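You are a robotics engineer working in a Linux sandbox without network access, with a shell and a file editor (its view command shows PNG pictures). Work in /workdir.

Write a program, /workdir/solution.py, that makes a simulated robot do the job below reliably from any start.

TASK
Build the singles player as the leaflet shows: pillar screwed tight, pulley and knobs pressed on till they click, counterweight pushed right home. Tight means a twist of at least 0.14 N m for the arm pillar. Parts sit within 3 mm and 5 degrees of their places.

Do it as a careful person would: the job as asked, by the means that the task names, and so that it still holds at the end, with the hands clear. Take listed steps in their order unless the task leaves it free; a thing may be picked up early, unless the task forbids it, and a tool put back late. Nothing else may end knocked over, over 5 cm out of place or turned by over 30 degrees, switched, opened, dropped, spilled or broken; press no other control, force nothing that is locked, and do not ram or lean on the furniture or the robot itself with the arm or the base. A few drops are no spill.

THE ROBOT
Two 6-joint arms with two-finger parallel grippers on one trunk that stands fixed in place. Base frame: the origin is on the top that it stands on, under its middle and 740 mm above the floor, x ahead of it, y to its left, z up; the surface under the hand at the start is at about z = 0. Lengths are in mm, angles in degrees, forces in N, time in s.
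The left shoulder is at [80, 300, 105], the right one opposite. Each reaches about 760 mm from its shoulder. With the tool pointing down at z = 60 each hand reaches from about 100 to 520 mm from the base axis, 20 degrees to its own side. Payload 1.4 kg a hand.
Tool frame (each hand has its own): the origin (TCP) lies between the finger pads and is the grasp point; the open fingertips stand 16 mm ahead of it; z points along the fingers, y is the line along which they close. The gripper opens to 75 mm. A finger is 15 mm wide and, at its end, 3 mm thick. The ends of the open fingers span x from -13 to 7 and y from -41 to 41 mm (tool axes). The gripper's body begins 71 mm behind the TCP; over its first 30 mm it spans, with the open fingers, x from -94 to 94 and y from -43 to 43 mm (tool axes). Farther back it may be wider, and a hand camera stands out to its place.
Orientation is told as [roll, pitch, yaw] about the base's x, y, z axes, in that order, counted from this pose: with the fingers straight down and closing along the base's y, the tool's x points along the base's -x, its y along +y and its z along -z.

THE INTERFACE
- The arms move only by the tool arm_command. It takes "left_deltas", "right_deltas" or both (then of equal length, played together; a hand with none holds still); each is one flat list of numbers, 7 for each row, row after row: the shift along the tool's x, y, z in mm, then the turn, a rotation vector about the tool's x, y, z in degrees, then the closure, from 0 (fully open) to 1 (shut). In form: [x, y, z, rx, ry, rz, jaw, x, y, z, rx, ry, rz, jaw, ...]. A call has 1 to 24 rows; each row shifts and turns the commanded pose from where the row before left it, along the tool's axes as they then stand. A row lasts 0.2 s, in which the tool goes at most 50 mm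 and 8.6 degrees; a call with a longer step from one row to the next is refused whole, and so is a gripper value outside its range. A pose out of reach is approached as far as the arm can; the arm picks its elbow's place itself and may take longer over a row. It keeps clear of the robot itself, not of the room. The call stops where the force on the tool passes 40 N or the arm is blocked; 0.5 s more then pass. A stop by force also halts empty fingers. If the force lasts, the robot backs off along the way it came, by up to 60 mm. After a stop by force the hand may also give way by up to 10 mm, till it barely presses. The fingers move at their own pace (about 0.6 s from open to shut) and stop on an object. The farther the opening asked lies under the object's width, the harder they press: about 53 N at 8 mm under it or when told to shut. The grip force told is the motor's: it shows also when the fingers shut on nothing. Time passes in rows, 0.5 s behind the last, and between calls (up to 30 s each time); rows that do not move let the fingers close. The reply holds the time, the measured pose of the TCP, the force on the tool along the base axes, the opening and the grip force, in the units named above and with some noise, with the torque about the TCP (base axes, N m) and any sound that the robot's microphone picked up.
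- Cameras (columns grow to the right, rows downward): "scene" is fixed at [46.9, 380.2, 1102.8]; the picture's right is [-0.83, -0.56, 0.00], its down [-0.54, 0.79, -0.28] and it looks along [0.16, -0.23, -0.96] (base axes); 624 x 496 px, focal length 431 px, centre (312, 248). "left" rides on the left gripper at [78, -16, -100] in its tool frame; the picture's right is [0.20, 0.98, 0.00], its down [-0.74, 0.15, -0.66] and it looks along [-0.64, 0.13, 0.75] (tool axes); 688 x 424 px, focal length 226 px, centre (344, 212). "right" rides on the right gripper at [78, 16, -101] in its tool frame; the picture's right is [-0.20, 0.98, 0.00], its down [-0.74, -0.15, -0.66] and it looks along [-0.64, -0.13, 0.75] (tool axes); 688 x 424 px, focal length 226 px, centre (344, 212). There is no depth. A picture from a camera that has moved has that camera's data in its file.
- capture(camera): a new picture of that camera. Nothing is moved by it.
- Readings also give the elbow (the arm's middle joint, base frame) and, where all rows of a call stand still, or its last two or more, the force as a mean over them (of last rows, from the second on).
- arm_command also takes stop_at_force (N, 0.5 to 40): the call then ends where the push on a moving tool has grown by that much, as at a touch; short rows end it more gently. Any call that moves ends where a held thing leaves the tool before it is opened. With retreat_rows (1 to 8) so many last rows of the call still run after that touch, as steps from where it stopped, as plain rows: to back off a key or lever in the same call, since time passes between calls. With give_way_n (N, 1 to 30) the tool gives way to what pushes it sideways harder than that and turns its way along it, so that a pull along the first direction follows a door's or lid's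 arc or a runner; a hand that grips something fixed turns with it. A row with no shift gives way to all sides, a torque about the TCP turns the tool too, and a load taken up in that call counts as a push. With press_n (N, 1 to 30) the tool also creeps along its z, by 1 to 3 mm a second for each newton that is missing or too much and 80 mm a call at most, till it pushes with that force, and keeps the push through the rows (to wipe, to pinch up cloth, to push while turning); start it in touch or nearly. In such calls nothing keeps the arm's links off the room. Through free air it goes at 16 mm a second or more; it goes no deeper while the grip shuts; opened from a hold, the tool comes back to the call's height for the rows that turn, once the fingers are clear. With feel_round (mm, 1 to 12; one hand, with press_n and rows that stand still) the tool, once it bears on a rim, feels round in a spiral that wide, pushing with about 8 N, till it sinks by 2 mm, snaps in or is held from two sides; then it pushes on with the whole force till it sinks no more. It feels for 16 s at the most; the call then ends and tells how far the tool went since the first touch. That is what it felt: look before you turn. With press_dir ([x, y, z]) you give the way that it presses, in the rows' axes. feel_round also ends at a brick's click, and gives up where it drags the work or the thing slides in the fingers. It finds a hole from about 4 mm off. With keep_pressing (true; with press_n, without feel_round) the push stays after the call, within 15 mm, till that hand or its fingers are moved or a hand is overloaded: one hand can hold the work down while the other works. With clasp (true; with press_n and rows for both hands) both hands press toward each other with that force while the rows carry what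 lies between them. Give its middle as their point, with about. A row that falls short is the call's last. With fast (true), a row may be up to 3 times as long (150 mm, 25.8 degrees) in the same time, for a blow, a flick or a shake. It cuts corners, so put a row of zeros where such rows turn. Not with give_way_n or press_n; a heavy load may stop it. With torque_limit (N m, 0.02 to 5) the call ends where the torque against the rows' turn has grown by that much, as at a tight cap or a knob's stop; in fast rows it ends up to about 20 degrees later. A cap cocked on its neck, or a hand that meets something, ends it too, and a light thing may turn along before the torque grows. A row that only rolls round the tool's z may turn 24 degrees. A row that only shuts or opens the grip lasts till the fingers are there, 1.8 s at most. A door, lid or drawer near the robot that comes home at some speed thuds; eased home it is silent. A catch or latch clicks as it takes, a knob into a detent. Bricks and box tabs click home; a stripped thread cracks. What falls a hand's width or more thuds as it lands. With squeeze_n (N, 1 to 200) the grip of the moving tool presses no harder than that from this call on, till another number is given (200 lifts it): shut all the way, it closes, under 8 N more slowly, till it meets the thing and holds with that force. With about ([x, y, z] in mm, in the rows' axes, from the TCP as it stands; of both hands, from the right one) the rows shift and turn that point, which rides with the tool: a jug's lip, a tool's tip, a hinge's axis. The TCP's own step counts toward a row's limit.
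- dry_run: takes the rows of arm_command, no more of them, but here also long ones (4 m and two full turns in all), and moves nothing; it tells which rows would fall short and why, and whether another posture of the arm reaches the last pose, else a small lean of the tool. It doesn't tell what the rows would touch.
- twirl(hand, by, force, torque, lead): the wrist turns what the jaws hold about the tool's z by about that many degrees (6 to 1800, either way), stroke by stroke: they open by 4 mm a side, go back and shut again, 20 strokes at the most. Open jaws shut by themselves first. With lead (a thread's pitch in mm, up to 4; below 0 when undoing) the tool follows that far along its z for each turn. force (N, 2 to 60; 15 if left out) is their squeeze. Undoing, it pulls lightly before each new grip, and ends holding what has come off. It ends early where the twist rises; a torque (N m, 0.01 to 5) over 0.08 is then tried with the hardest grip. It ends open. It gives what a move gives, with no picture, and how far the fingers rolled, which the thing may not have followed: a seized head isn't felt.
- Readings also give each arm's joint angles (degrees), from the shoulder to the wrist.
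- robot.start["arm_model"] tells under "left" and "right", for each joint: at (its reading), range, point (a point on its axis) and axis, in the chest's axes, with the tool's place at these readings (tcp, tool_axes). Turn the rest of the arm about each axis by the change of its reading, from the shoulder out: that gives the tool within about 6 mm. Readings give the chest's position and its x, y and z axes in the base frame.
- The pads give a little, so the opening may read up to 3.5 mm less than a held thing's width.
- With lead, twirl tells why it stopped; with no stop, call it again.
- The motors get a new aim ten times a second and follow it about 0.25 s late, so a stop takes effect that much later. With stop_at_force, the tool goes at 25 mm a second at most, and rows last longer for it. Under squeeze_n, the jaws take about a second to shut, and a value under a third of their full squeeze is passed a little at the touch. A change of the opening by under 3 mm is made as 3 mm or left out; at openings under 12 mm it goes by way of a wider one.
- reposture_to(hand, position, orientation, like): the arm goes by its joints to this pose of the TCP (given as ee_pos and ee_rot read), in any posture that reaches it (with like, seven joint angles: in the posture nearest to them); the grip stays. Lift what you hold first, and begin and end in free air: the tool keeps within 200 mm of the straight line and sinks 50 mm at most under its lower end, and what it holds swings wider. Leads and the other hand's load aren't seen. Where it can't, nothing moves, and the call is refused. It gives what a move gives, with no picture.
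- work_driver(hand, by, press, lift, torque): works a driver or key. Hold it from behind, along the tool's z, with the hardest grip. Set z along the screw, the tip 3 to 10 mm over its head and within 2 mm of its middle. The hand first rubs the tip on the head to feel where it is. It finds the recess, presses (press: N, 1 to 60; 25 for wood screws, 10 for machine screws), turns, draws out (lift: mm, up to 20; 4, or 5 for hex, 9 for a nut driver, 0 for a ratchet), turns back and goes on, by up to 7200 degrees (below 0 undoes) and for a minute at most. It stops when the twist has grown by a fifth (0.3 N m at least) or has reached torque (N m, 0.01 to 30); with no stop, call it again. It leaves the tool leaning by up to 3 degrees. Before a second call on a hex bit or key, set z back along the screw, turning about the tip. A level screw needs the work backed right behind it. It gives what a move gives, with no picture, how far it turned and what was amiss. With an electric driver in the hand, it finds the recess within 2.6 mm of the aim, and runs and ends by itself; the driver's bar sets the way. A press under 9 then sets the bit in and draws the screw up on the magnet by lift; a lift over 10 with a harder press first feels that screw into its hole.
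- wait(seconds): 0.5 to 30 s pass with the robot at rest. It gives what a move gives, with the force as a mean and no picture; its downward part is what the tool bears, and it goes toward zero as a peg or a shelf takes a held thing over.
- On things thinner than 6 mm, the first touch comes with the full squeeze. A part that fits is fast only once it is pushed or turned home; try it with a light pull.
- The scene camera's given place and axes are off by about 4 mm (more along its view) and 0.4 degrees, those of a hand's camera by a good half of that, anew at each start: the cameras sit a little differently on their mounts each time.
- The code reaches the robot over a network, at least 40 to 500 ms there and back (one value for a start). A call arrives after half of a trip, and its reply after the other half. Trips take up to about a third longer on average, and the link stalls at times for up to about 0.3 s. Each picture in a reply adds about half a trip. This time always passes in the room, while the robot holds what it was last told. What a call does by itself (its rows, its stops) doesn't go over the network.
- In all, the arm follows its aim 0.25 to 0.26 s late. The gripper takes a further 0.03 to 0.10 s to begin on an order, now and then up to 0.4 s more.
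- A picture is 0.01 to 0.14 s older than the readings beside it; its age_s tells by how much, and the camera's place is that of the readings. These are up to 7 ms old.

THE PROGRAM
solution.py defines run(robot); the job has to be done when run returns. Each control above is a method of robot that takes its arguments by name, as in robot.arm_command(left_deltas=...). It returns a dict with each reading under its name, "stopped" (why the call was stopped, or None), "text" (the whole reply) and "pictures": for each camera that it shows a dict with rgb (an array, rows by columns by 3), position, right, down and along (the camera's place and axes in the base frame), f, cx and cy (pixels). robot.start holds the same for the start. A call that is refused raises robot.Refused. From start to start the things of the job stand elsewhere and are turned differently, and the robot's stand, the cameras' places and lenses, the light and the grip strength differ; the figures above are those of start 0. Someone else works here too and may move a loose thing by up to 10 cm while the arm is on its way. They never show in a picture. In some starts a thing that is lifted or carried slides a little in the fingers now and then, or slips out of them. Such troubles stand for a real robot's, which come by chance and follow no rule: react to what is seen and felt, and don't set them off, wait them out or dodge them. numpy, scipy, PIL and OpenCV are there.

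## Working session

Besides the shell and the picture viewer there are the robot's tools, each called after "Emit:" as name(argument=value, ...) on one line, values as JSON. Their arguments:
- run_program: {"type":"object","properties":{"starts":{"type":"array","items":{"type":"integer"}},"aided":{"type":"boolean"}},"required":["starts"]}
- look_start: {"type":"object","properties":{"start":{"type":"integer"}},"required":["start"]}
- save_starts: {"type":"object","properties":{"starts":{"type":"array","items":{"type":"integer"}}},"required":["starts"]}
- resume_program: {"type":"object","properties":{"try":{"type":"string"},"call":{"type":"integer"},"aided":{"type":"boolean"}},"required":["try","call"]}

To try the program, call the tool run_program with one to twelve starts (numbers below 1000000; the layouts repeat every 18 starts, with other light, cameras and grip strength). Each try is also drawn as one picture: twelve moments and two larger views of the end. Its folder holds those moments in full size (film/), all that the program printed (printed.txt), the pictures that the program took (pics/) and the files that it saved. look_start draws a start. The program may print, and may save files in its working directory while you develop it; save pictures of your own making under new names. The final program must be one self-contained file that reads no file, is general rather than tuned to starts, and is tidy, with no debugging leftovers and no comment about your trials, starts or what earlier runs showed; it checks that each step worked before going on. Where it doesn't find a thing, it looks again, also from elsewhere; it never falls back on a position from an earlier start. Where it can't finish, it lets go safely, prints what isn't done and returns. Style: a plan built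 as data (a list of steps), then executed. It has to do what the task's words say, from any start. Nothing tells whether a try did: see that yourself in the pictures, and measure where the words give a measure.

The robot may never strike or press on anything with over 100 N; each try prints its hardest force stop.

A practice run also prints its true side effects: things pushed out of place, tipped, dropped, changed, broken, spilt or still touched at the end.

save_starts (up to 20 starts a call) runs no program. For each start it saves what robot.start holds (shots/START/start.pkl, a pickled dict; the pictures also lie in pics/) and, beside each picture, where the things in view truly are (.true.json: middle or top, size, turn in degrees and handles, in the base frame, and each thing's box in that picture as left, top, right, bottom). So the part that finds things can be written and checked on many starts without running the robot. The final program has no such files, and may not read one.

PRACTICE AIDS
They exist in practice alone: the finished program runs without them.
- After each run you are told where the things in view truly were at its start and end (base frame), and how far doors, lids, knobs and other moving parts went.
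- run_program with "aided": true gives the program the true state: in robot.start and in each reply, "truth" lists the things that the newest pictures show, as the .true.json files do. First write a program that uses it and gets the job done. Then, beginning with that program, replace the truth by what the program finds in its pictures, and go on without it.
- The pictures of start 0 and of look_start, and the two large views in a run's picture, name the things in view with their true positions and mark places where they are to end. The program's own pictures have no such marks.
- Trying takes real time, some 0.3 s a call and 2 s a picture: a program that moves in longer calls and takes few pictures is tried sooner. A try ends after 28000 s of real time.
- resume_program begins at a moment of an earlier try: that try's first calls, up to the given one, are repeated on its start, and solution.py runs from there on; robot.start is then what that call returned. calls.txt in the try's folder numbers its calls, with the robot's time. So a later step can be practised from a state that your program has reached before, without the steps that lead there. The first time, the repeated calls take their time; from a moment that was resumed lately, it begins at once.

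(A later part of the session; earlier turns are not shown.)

View /workdir/runs/042_start269/film.png

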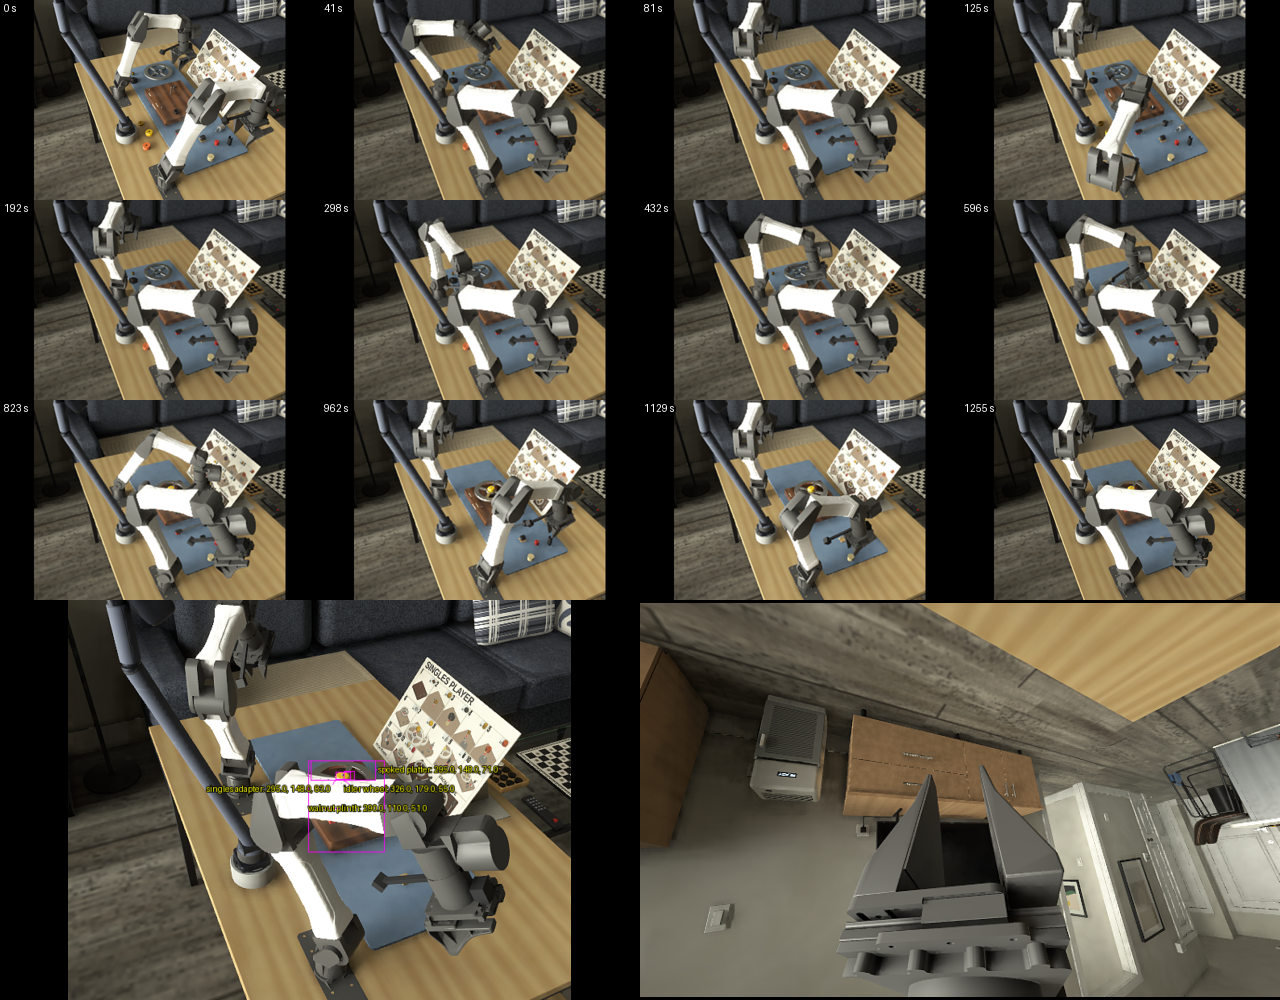

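```bash
cd /workdir; head -5 runs/042_start269/calls.txt | cut -c1-300; grep -n -i "twirl" runs/042_start269/calls.txt | cut -c1-400; grep -c -i click runs/042_start269/calls.txt; ls runs/042_start269/pics | tail -12; ls runs/042_start269/pics | wc -l; ls runs/042_start269/film
```

```text
1 4.5 s arm_command
2 9.3 s arm_command
3 11.9 s arm_command
4 12.3 s capture
5 15.2 s arm_command
0
700_right.json
700_right.png
713_right.json
713_right.png
719_right.json
719_right.png
723_right.json
723_right.png
731_right.json
731_right.png
747_right.json
747_right.png
220
00_0s.png
01_41s.png
02_81s.png
03_125s.png
04_192s.png
05_298s.png
06_432s.png
07_596s.png
08_823s.png
09_962s.png
10_1129s.png
11_1255s.png
```

```bash
cd /workdir; sed -n 1,520p src/h_job.py
```

```text
# ---------------------------------------------------------------- taking parts and fitting them

THREAD = 1080.      # how far the pillar turns till it is down
LAG = 8.            # the most that friction alone holds a sinking hand back


def lined_up(part, X, goal):
    """Of all the poses in which the part would look as at `goal`, the one nearest to X."""
    if part.two_faced and X[:3, 2] @ goal[:3, 2] < 0:
        goal = goal @ part.flip
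    M = inv(goal) @ X
    yaw = heading((M[0, 0] + M[1, 1], M[1, 0] - M[0, 1]))
    return goal @ rz(np.round(yaw * part.folds / 360) * 360 / part.folds if part.folds else yaw)


def offset(part, X, goal):
    """How the part at X is shifted and turned from the goal, along the goal's axes."""
    return untwist(inv(goal) @ lined_up(part, goal, X))


class Builder(Finder):
    def __init__(self, robot):
        super().__init__(robot)
        self.taken = None       # the hold on the part in hand, as it was when the fingers shut
        self.held = None        # that hold as last seen
        self.fast = False       # whether the present step's part is known to be tight, or to go no further
        self.last_at = None     # where that part was last
        self.misled = []        # places where it was thought to be, but could not be seen or taken
        self.shunned = []       # poses of the tool at which something went wrong

    @property
    def clicked(self):
        return self.sounds[-1:] in (['snap'], ['click'])

    @property
    def swung(self):
        """Whether the part in hand has turned in the fingers by more than the hand can safely make up for."""
        return norm(untwist(inv(self.taken.grip) @ self.held.grip)[3:]) > 25

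    # Looking closely

    def inspect(self, view, part, screens=()):
        """Measures how the part sits in the fingers; it takes plain evidence to believe that it has slid or swung."""
        T = self.held.arm.tool(view.q)

        def refit(X, spread, about=T, rounds=COARSE, swell=.005):
            return fit([view], part.solids, X, spread, about, rounds, screens, swell)

        def better(old, new, by):
            return new if new.support * min(1, 1.1 * new.count / max(old.count, 1)) > old.support + by else old

        was = T @ inv(self.held.grip)
        seen = refit(was, (2, 1, 2, .1, .1, .1), T, COARSE if self.held is self.taken else COARSE[4:], .022)
        if part is TONE_ARM:        # the fingers hold its round pivot, so they don't set its turn
            for yaw in (0, -7, 7):
                seen = better(seen, refit(was @ rz(yaw), (1.5, 1.5, 1.5, 1, 1, 4), was), .01)
            was = seen.pose
        seen = better(seen, refit(was, (8, 1.5, 8, .1, .1, .1)), .05)
        pivot = shift(*part.middle(inv(self.taken.grip)))
        starts = [seen.pose] + [T @ shift(z=slide) @ pivot @ ry(swing) @ inv(self.taken.grip @ pivot)
                                for slide in (0, 7) for swing in range(-60, 61, 20)]
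        seen = better(seen, max((refit(X, (6, 1.5, 6, 2, 8, 2)) for X in starts), key=SUPPORT), .1)
        if seen.support < .25:
            raise Trouble(f'the {part.name} is not to be seen in the fingers')
        self.held = replace(self.held, grip=inv(seen.pose) @ T)
        return seen

    def sight_seat(self, view, step, screens):
        """The step's seat as this picture tells it. What has play is no guide to it, unless it bears the seat."""
        model, screens = list(PLINTH), list(screens)
        for done in self.built:
            solids = done.part.solids
            steady = len(solids) - done.part.swinging * ((done.part, step.part) != (TONE_ARM, WEIGHT))
            model += placed(solids[:steady], done.seat)
            screens += [solid.grown(2) for solid in placed(solids[steady:], self.plinth @ done.seat)]
        about = self.plinth @ shift(*step.seat[:3, 3])
        seen = fit([view], model, self.plinth, (5, 5, 4, 1, 1, 1.5), about, screens=screens)
        if seen.support < .52:
            seen = max(seen, *(fit([view], model, shift(*way * 9) @ self.plinth, (6, 6, 4, 1, 1, 4), about, screens=screens)
                               for way in circle(1, 0, 6)), key=SUPPORT)
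        if seen.support < .42:
            raise Adrift('the plinth is not where it was')
        if norm(move(seen.pose @ inv(self.plinth), about[:3, 3])[:2] - about[:2, 3]) > 3.5:
            self.plinth = levelled(seen.pose, PLINTH_TOP)
        return seen.pose @ step.seat

    def sight_both(self, step):
        """Sees the part in hand and its seat in one picture. Gives the tool's pose that would seat it, and the seat."""
        arm, part = self.held.arm, step.part
        view = self.look(arm)
        self.inspect(view, part, placed(PLINTH, self.plinth) + self.assembly())
        seat = self.sight_seat(view, step, placed(self.load(part), arm.tool()))
        return self.aim_for(part, seat), seat

    def check(self, step, arm):
        """Looks at the part on its post or in its socket. Gives its pose and its seat's."""
        part, view = step.part, self.look(arm)
        seat = self.sight_seat(view, step, placed(part.solids, self.loose[part]))
        screens = placed(PLINTH[:1] + placed(self.assembly(), inv(self.plinth)), seat @ inv(step.seat))
        finds = []
        for short in np.arange(0, step.travel, 4):
            seen = fit([view], part.solids, seat @ shift(z=short), (.8, .8, 4, 1, 1, 3), seat @ shift(z=short),
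                       screens=screens, swell=.01)
            possible = offset(part, seen.pose, seat)[2] > -5
            finds.append(Find(self.rated([view], part, seen, screens) * possible, seen.pose, seen.support))
        merit, X, _ = max(finds, key=MERIT)
        if merit < .42:
            raise Astray(f'the {part.name} is not in its place')
        self.loose[part] = self.plinth @ step.seat @ inv(seat) @ X
        return X, seat

    # Taking and putting

    def load(self, part):
        return placed(part.solids, inv(self.held.grip))

    def aim_for(self, part, X):
        """The tool's pose that brings the held part to X, or to a pose as good."""
        arm, grip = self.held.arm, self.held.grip
        return lined_up(part, arm.tool() @ inv(grip), X) @ grip

    def proud(self, part):
        """How far the fingertips reach below the held part: it is let go that far above its seat."""
        T = self.held.arm.tool()
        return np.clip(part.lowest(T @ inv(self.held.grip)) - move(T, BLADE)[:, 2].min() + 1, 0, 4)

    def reach(self, arm, T, load=()):
        q = arm.solve(T, .5)
        if q is None:
            raise Trouble(f'the {arm.name} arm cannot reach there')
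        self.park(self.other(arm))
        self.travel(arm, q, load)

    def hover(self, hold, height=HOVER):
        """Brings the open hand over a hold."""
        hold.arm.jaw = hold.opening
        self.reach(hold.arm, shift(z=height) @ hold.tool)

    def descend(self, arm, goal):
        """Lines the open fingers up over a part and lowers them round it.

        If they are held up on the way they go no further: an arm that leans on an edge springs down as it slips off.
        """
        def above():
            return (arm.tool() - goal)[2, 3]

        arm.settle(shift(z=above()) @ goal, 2.5)
        arm.glide(shift(z=12) @ goal, 12)
        if above() < 12 + LAG:
            arm.glide(goal, 5)
        for _ in range(3):
            if 4 < above() < LAG:
                arm.nudge(shift(z=2) @ goal)
        if above() > 4:
            raise Trouble('the fingers have come down on something')

    def withdraw(self, arm, height=HOVER):
        """Lifts the hand straight up, as far as it can; at the end of its reach it draws in as it rises."""
        paths = (arm.straight(shift(z=height * share) @ arm.tool(), step=12) for share in (1, .7, .4))
        return arm.drive(next(filter(None, paths), None) or joint_path(arm, [arm.q, raised(arm, arm.q, height)], 12, 3))

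    def grasp(self, part, hold):
        """Shuts the fingers on the part; if they meet something wider, such as its cradle, they try higher up."""
        arm = hold.arm
        self.descend(arm, hold.tool)
        for lift in (0, 3, 5):
            goal = shift(z=lift) @ hold.tool
            arm.settle(goal, 1.3)
            if (arm.tool() - goal)[2, 3] > part.band[1] / 4:
                break
            miss = untwist(inv(goal) @ arm.tool())
            arm.grip(0, squeeze_n=200)
            if arm.width < hold.width - 5:
                break
            if arm.width < hold.width + 2.5:
                self.taken = self.held = replace(hold, grip=hold.grip @ shift(miss[0], 0, miss[2]))
                del self.loose[part]
                return
            arm.grip(hold.opening)
        raise Trouble(f'the {part.name} is not rightly between the fingers')

    def side_views(self, part, hold):
        """A picture with the hand turned aside, if the part lies where one picture can't tell its height and slant."""
        arm, X = hold.arm, hold.pose
        for angle in () if self.lies_low(part, X) and self.off_edge(part, X, 3) else (50, -50):
            q = arm.solve(shift(z=HOVER + 15) @ hold.tool @ rz(angle))
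            if q is not None and self.room(arm, q, self.obstacles(arm, parked=True), 10) >= 10:
                with suppress(Trouble):
                    self.reach(arm, arm.tool(q))
                    return [self.look(arm)]
        return []

    def pick(self, step, hold):
        """Takes the part up, unless a close look shows that it lies otherwise than was planned for."""
        arm, part = hold.arm, step.part
        was, views = self.loose[part], self.side_views(part, hold)
        self.hover(hold)
        self.study([*views, self.look(arm)], part)
        change = offset(part, self.loose[part], was)
        followed = change * np.repeat((1, not hold.sweep), 3)       # wide open fingers have to stay level
        hold = replace(hold, pose=was @ twist(followed) @ inv(was) @ hold.pose)
        if norm(change[:3]) > 9 or norm(change[3:]) > 11 or not Planner(self, step).fits(hold, .3):
            return False
        self.grasp(part, hold)
        if not self.withdraw(arm):
            raise Trouble(f'the {part.name} did not come up')
        self.inspect(self.look(arm), part)
        return True

    def let_go(self, part, X):
        """Opens the fingers and draws the hand back, leaving the part at X."""
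        arm, width = self.held.arm, self.held.width
        self.loose[part], self.taken, self.held = X, None, None
        arm.grip(width + SLACK)
        self.withdraw(arm)

    def put_down(self, part, hold):
        arm = hold.arm
        self.reach(arm, shift(z=HOVER) @ hold.tool, self.load(part))
        self.inspect(self.look(arm), part)
        goal = self.aim_for(part, hold.pose)
        if self.swung or not arm.straight(shift(z=6) @ goal) or arm.solve(goal) is None:
            goal = hold.tool
        arm.glide(shift(z=6) @ goal, 12)
        arm.settle(shift(z=6) @ goal, 1.5)
        arm.push(goal, -UP, 3, 3)
        arm.ease()
        X = arm.tool() @ inv(self.held.grip)
        self.let_go(part, self.laid(part, untilted(squared(part, X) if X[2, 2] < .7 else X), part.middle(X)))
        self.study([self.look(arm)], part)

    # Fitting

    def offer(self, step, aside):
        """Brings the part to just short of where it first touches. Gives the tool's goal and the way to it."""
        arm = self.held.arm
        goal, seat = self.sight_both(step)
        if self.swung:
            raise Trouble(f'the {step.part.name} has swung in the fingers')
        way, aside = -seat[:3, 2], shift(*seat[:3, :2] @ aside)
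        arm.glide(shift(*-way * (step.travel + 8.5)) @ aside @ goal, 6)
        arm.creep(aside @ goal, way, step.travel + 4.5)
        return aside @ self.sight_both(step)[0], way

    def enter(self, step, goal, way):
        """Lets the part find its post or socket under a light push. Gives how far it stays short of its seat."""
        arm = self.held.arm
        free = arm.creep(goal, way, step.travel - 2.5)
        if step.how == 'squeeze':       # turning the hand now would shake the weight off the tube's end
            if free:
                arm.creep(goal, way, step.stiff + 1.5)
            arm.push(shift(*(goal - arm.tool())[:3, 3] - way * (step.stiff - 3)) @ arm.tool(), way, 3.5)
            arm.ease()
            return (self.sight_both(step)[0] - arm.tool())[:3, 3] @ way
        short = arm.push(goal, way, 4) if free else step.travel
        if short > (step.travel + step.stiff) / 2:
            arm.ease()
            arm.send([arm.aim] * 3, press_n=8, press_dir=(way @ arm.tool()[:3, :3]).tolist(), feel_round=9)
            arm.recentre()
            short = arm.push(goal, way, 4)
        return short

    def press(self, step, goal, way):
        """Pushes the part home. Gives how far it stays short."""
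        return 0. if self.clicked else self.held.arm.push(goal, way, step.force, 9 if step.how == 'click' else 2)

    def insert(self, step):
        """Sets the part in hand, which is near its seat, on its post or into its socket and lets it go."""
        arm, part = self.held.arm, step.part
        for aside in ((0, 0), (0, 0), (0, 1.5), (0, -1.5), (1.5, 0), (-1.5, 0)):
            goal, way = self.offer(step, aside)
            short = self.enter(step, goal, way)
            entered = short < (step.travel + step.stiff + self.proud(part)) / 2 and arm.off_line(goal, way) < 7
            if entered and (step.how in ('press', 'click') or step.how == 'slip' and short > 1.5):
                short = self.press(step, goal, way)
                entered = short < (4 + self.proud(part) if step.how == 'slip' else step.travel - 4)
            arm.ease()
            if entered and arm.off_line(goal, way) < 9:
                return self.let_go(part, self.plinth @ step.seat @ shift(z=max(short, 0)))
            arm.glide(shift(*-way * (step.travel + 8 - short)) @ arm.tool(), 4, 0 * way)
        if part.blind and self.taken.pose[2, 2] < .5:       # as it lay, one end may have been taken for the other
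            self.taken, self.held = (replace(hold, pose=hold.pose @ part.flip, grip=inv(part.flip) @ hold.grip)
                                     for hold in (self.taken, self.held))
        raise Trouble(f'the {part.name} does not go on')

    def reseat(self, step):
        """Takes hold of a part that is not quite in its seat, and pushes it home or sets it on anew.

        Tells whether a second look showed that it needs neither.
        """
        part, hold = step.part, self.seating(step)
        self.hover(hold, step.travel + STANDOFF)
        X, seat = self.check(step, hold.arm)
        if self.known_fast(step) and self.sits_right(step, X, seat):
            return True
        self.grasp(part, replace(hold, pose=lined_up(part, hold.pose, X)))
        _, _, short, _, _, yaw = offset(part, X, seat)
        askew = part is TONE_ARM and abs(yaw) > 2.5       # its tube lies on the rest or beside it
        if not askew:
            short = self.press(step, self.aim_for(part, seat), -seat[:3, 2])
            hold.arm.ease()
        self.fast = short < 1 and not askew
        if askew or step.how == 'slip' and short > 2 + self.proud(part) or step.how == 'click' and not self.clicked:
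            self.withdraw(hold.arm, step.travel + 8 - max(short, 0))
            self.insert(step)
        else:
            self.let_go(part, self.plinth @ step.seat @ shift(z=max(short, 0)))
        return False

    def stroke(self, hold, seat, span, squeeze, torque, pace):
        """Grips the pillar and turns it by the span, or till the twist rises by that torque. Gives how far it got."""
        arm = hold.arm
        arc = [arm.solve(seat @ rz(-angle) @ hold.grip, .3) for angle in np.linspace(0, span, int(span / pace) + 1)]
        if any(q is None for q in arc):
            raise Trouble(f'the {arm.name} arm cannot turn there')
        arm.settle(seat @ hold.grip, 1.5)
        arm.grip(0, squeeze_n=squeeze)
        if abs(arm.width - hold.width + 1) > 4:
            raise Trouble('the pillar is not between the fingers')
        stopped = not arm.drive(arc[1:], arm.strain_for(-3 * UP, arm.q), torque_limit=torque)
        back = np.argmin(norm(np.array(arc) - arm.q))
        arm.ease()
        arm.grip(hold.width + 8, squeeze_n=200)
        arm.drive(arc[back::-1][::int(8 / pace)] + arc[:1])
        return back * span / (len(arc) - 1), stopped

    def screw(self, step):
        """Runs the pillar down with a light grip, tightens it with a firm one, and tries whether it is tight."""
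        stroke = Planner(self, step).strokes()
        hold, span, turned, self.fast = stroke[0], 10 * (len(stroke) - 1), 0, False
        self.hover(hold, 24)
        seat = shift(z=3) @ self.check(step, hold.arm)[1]
        self.descend(hold.arm, seat @ hold.grip)
        while not self.fast and turned < 2 * THREAD:
            angle, stopped = self.stroke(hold, seat, span, 15, .1, 8)
            turned += max(angle, 30)
            if stopped or turned > THREAD + 60:
                turned += self.stroke(hold, seat, min(span, 45), 200, .3, 2.5)[0]
                angle, stopped = self.stroke(hold, seat, min(span, 25), 200, .17, 2.5)
                self.fast = stopped and angle < 15
        hold.arm.grip(hold.width + SLACK)
        self.withdraw(hold.arm)

    def squeeze(self, step):
        """Pushes the weight home between the fingers, the other one bearing on the tone arm's pivot."""
        part = step.part
        planned = np.clip(offset(part, self.loose[part], self.plinth @ step.seat)[2], 0, step.travel - 2)
        hold = Planner(self, step, self.shunned).pinch(planned)
        arm = hold.arm
        self.hover(hold, 30)
        X, seat = self.check(step, arm)
        short, home = offset(part, X, seat)[2], PIVOT_TO_WEIGHT + WEIGHT_LENGTH

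        def astride(gap):
            return seat @ shift(z=(gap + planned) / 2) @ hold.grip

        self.descend(arm, astride(short))
        arm.settle(astride(short), 1.3)
        for gap in np.linspace(short, 0, 5)[1:]:
            arm.jaw = home + gap - 2
            arm.glide(astride(gap), 3, np.zeros(3))
        arm.grip(0, squeeze_n=45)
        self.fast = abs(arm.width - home + 1.5) < 2.5
        arm.grip(home + SLACK, squeeze_n=200)
        self.withdraw(arm)

    # The course of a step

    def seating(self, step):
        planner = Planner(self, step, self.shunned)
        return planner.match(planner.seatings())[0]

    def on_post(self, step, X):
        miss = offset(step.part, X, self.plinth @ step.seat)
        return norm(miss[:2]) < 5 and -4 < miss[2] < step.travel + 1 and norm(miss[3:5]) < 8

    def known_fast(self, step):
        return self.clicked if step.how == 'click' else self.fast

    def sits_right(self, step, X, seat):
        _, _, short, _, _, yaw = offset(step.part, X, seat)
        return abs(yaw) < 3.5 and (short < 3 if self.known_fast(step) else short < 2 and step.how in ('slip', 'press'))

    def bring(self, step):
        """Carries the part to its seat, or to where it can be taken in a way that suits the seat."""
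        part = step.part
        take, put, final = Planner(self, step, self.shunned).next_carry(self.loose[part])
        if not self.pick(step, take):
            return
        self.fast = False
        if final:
            self.reach(put.arm, put.pose @ shift(z=step.travel + STANDOFF) @ put.grip, self.load(part))
            self.insert(step)
        else:
            self.put_down(part, put)

    def finish(self, step):
        """Checks the part in its seat and does what it still needs. Tells whether it needed nothing."""
        place = step.part.middle(self.plinth @ step.seat)
        arm = min(self.arms, key=lambda arm: norm(arm.tool()[:3, 3] - place))
        if norm(arm.tool()[:3, 3] - place) > 110:
            hold = self.seating(step)
            arm = hold.arm
            self.hover(hold, max(HOVER, step.travel + STANDOFF))
        remedy = {'screw': self.screw, 'squeeze': self.squeeze}.get(step.how, self.reseat)
        return self.sits_right(step, *self.check(step, arm)) or bool(remedy(step))

    def recover(self, step, trouble):
        """Gets the hands free again after trouble; a part that is still held goes back to where it was."""
        part = step.part
        arm = max(self.arms, key=lambda arm: abs(arm.q - PARKED).max())
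        lying = part in self.loose and not self.on_post(step, self.loose[part])
        if not isinstance(trouble, Astray):
            self.shunned.append(arm.tool())
        elif lying:
            self.misled.append(self.last_at)
        if isinstance(trouble, Astray) or lying and len(self.shunned) > 1:
            self.loose.pop(part, None)
        if self.held and abs(arm.width - self.held.width) > 7:
            self.last_at, self.taken, self.held = arm.tool()[:3, 3], None, None
            if norm(self.last_at - (self.plinth @ step.seat)[:3, 3]) < 70:
                self.loose[part] = self.plinth @ step.seat
        if not self.held:
            arm.grip(max(arm.width + SLACK * SNUG, arm.jaw), squeeze_n=200)
        if arm.tool()[2, 3] < 140 and not self.withdraw(arm) and arm.stopped:
            raise Trouble(f'the {arm.name} arm was stopped as it drew back')
        if isinstance(trouble, Adrift):
            self.refind_plinth()
        if self.held:
            self.put_down(part, Planner(self, step).way_out(self.taken))

    def advance(self, step):
        """Does the next thing that the step needs. Tells whether the step is done."""
        part = step.part
        if part not in self.loose:
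            mirages = [a for a, b in itertools.combinations(self.misled, 2) if norm(a - b) < 40]
            self.seek([part], None if mirages else self.last_at, mirages=mirages)
        if part not in self.loose:
            self.loose = {}
            self.seek([other for other in PARTS if all(other is not done.part for done in self.built)])
        if part not in self.loose:
            raise Astray(f'the {part.name} is nowhere to be seen')
        self.last_at = part.middle(self.loose[part])
        if self.on_post(step, self.loose[part]):
            return self.finish(step)
        self.bring(step)
        return False

    def carry_out(self, step):
        """Works at a step till it is done; it gives up after too much trouble, or the same trouble too often."""
        troubles, pending = [], None
        self.fast, self.last_at, self.misled, self.shunned = False, None, [], []
        self.sounds.clear()
        for _ in range(32):
            try:
                if pending:
                    self.recover(step, pending)
                    if troubles.count(str(pending)) > 5:
                        break
                pending = None
                if self.advance(step):
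                    del self.loose[step.part]
                    self.built.append(step)
                    return
            except Trouble as trouble:
                troubles, pending = [*troubles, str(trouble)], trouble
        raise Trouble(troubles[-1] if troubles else f'the {step.part.name} does not seat')

    def prepare(self):
        self.get_bearings()
        self.calibrate()
        self.seek(PARTS, known=self.views)

    def clear_hands(self):
        """Sets down what may still be held, and draws both arms back."""
        if self.held:
            arm = self.held.arm
            with suppress(Trouble):
                arm.push(shift(z=-arm.tool()[2, 3]) @ arm.tool(), -UP, 3)
            arm.grip(self.held.opening)
            self.withdraw(arm)
        for arm in self.arms:
            with suppress(Trouble):
                self.park(arm)


def run(robot):
    builder = Builder(robot)
    try:
        builder.prepare()
        for step in PLAN:
            builder.carry_out(step)
    except (Trouble, robot.Refused) as trouble:
        left = ', '.join(step.part.name for step in PLAN if step not in builder.built)
        print(f'Stopped, as {trouble}. Not fitted: {left}.')
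    if builder.leaflet is not None:
        builder.clear_hands()
```

```bash
cd /workdir; python3 - <<'E'
import glob, cv2, numpy as np
tiles=[]
for s in range(264,276):
    fs=sorted(glob.glob(f'runs/042_start{s}/pics/*_left.png')+glob.glob(f'runs/042_start{s}/pics/*_right.png'), key=lambda f:int(f.split('/')[-1].split('_')[0]))
    im=cv2.imread(fs[-1]); im=cv2.resize(im,(688,424))
    cv2.putText(im,f'{s} {fs[-1].split("/")[-1]}',(8,24),0,.7,(0,255,255),2)
    tiles.append(im)
for k in range(2):
    t=tiles[6*k:6*k+6]
    cv2.imwrite(f'dev/end042_{k}.png',np.vstack([np.hstack(t[i:i+2]) for i in (0,2,4)]))
E
```

```text
(no output)
```

View /workdir/dev/end042_0.png

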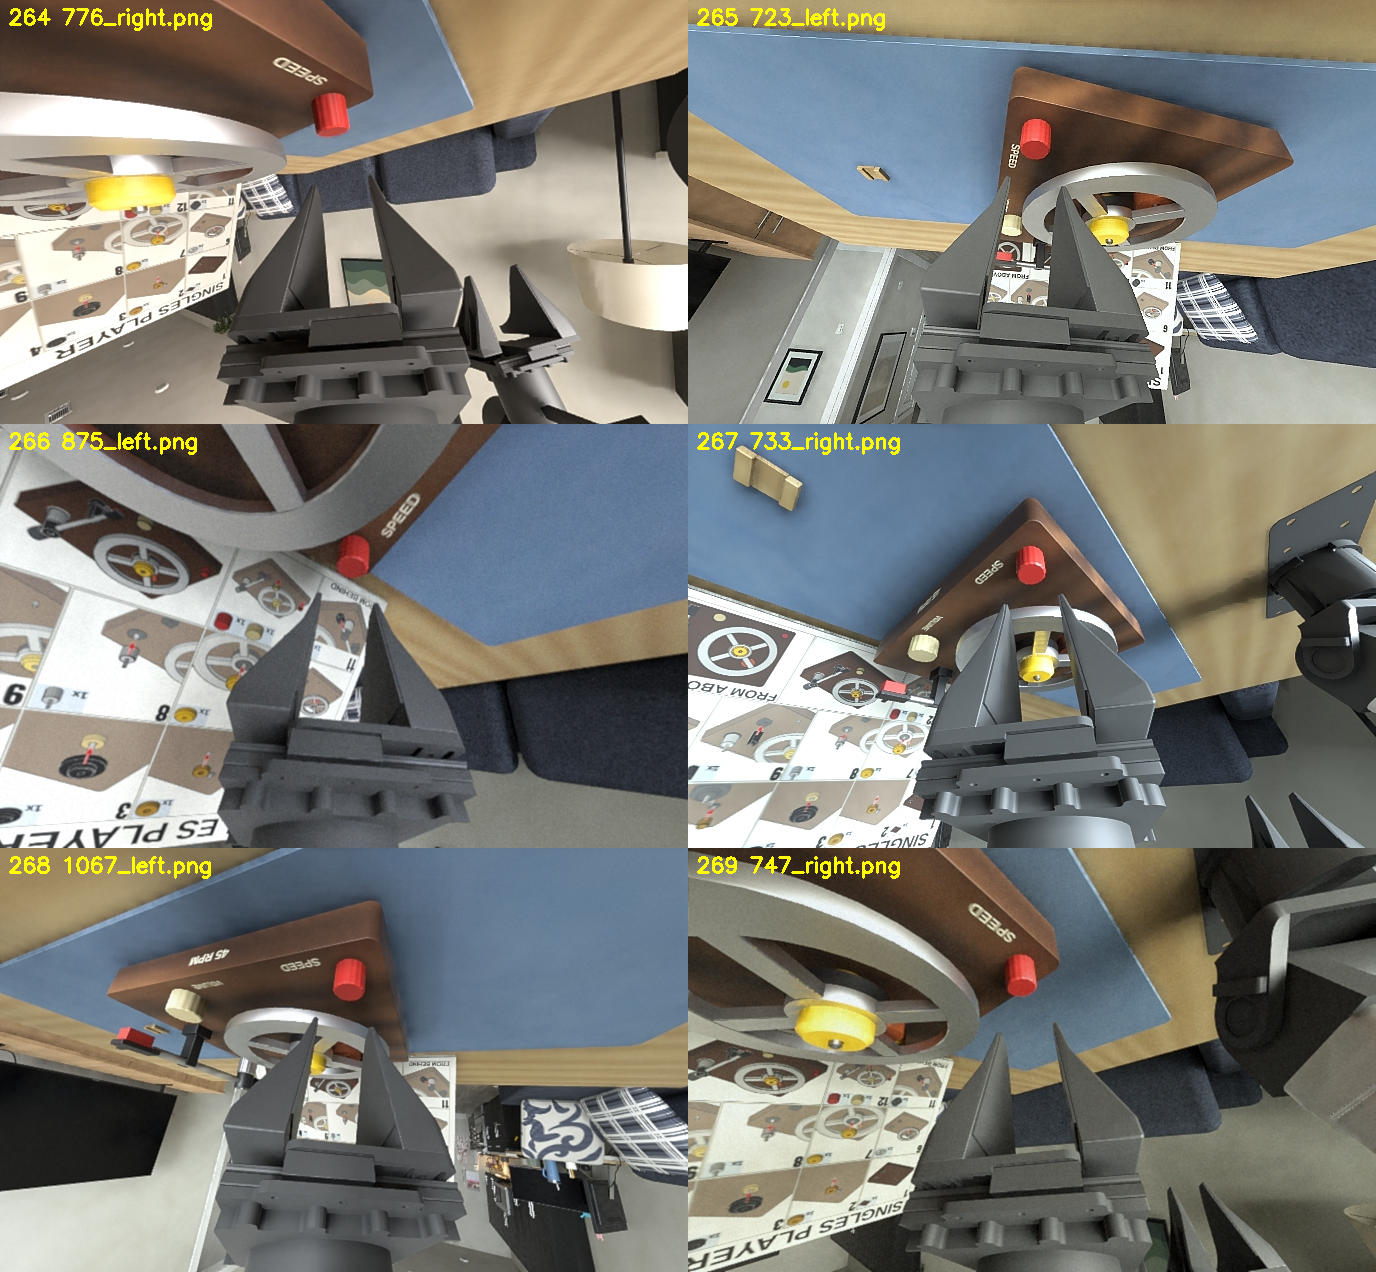

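View /workdir/dev/end042_1.png

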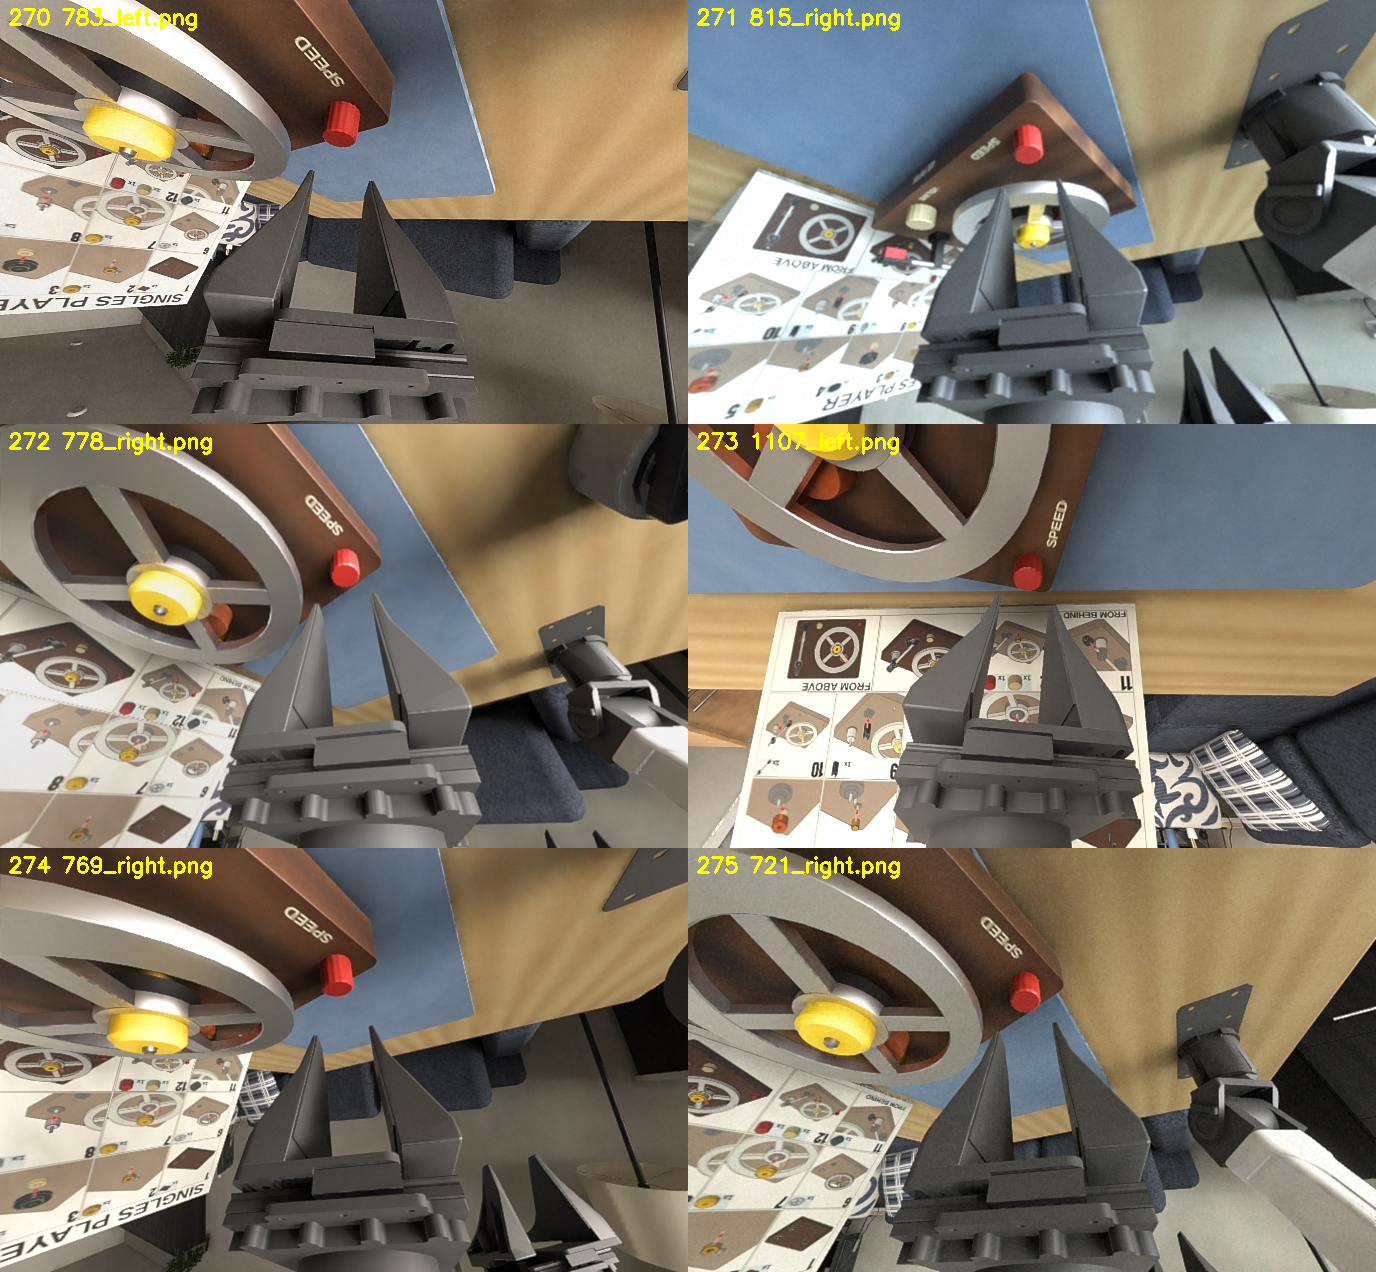

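```bash
cd /workdir; cat > dev/sheet.py <<'E'
import glob, sys, cv2, numpy as np
run, out, a, b = sys.argv[1], sys.argv[2], int(sys.argv[3]), int(sys.argv[4])
cols = int(sys.argv[5]) if len(sys.argv) > 5 else 6
num = lambda f: int(f.split('/')[-1].split('_')[0])
fs = [f for f in sorted(glob.glob(f'runs/{run}/pics/*_left.png') + glob.glob(f'runs/{run}/pics/*_right.png'), key=num) if a <= num(f) <= b]
w = 1800 // cols; h = w * 300 // 488
tiles = []
for f in fs:
    im = cv2.resize(cv2.imread(f)[:300, 100:588], (w, h), interpolation=cv2.INTER_AREA)
    cv2.putText(im, f.split('/')[-1][:-4], (4, 16), 0, .5, (0, 255, 255), 2)
    tiles.append(im)
tiles += [0 * tiles[0]] * (-len(tiles) % cols)
cv2.imwrite(out, np.vstack([np.hstack(tiles[i:i + cols]) for i in range(0, len(tiles), cols)]))
print(len(fs))
E
python3 dev/sheet.py 042_start269 dev/s269.png 625 747 5; python3 dev/sheet.py 042_start273 dev/s273.png 0 2000 10; python3 dev/sheet.py 042_start268 dev/s268.png 0 2000 10; python3 dev/sheet.py 042_start266 dev/s266.png 0 2000 10
```

```text
14
132
121
120
```

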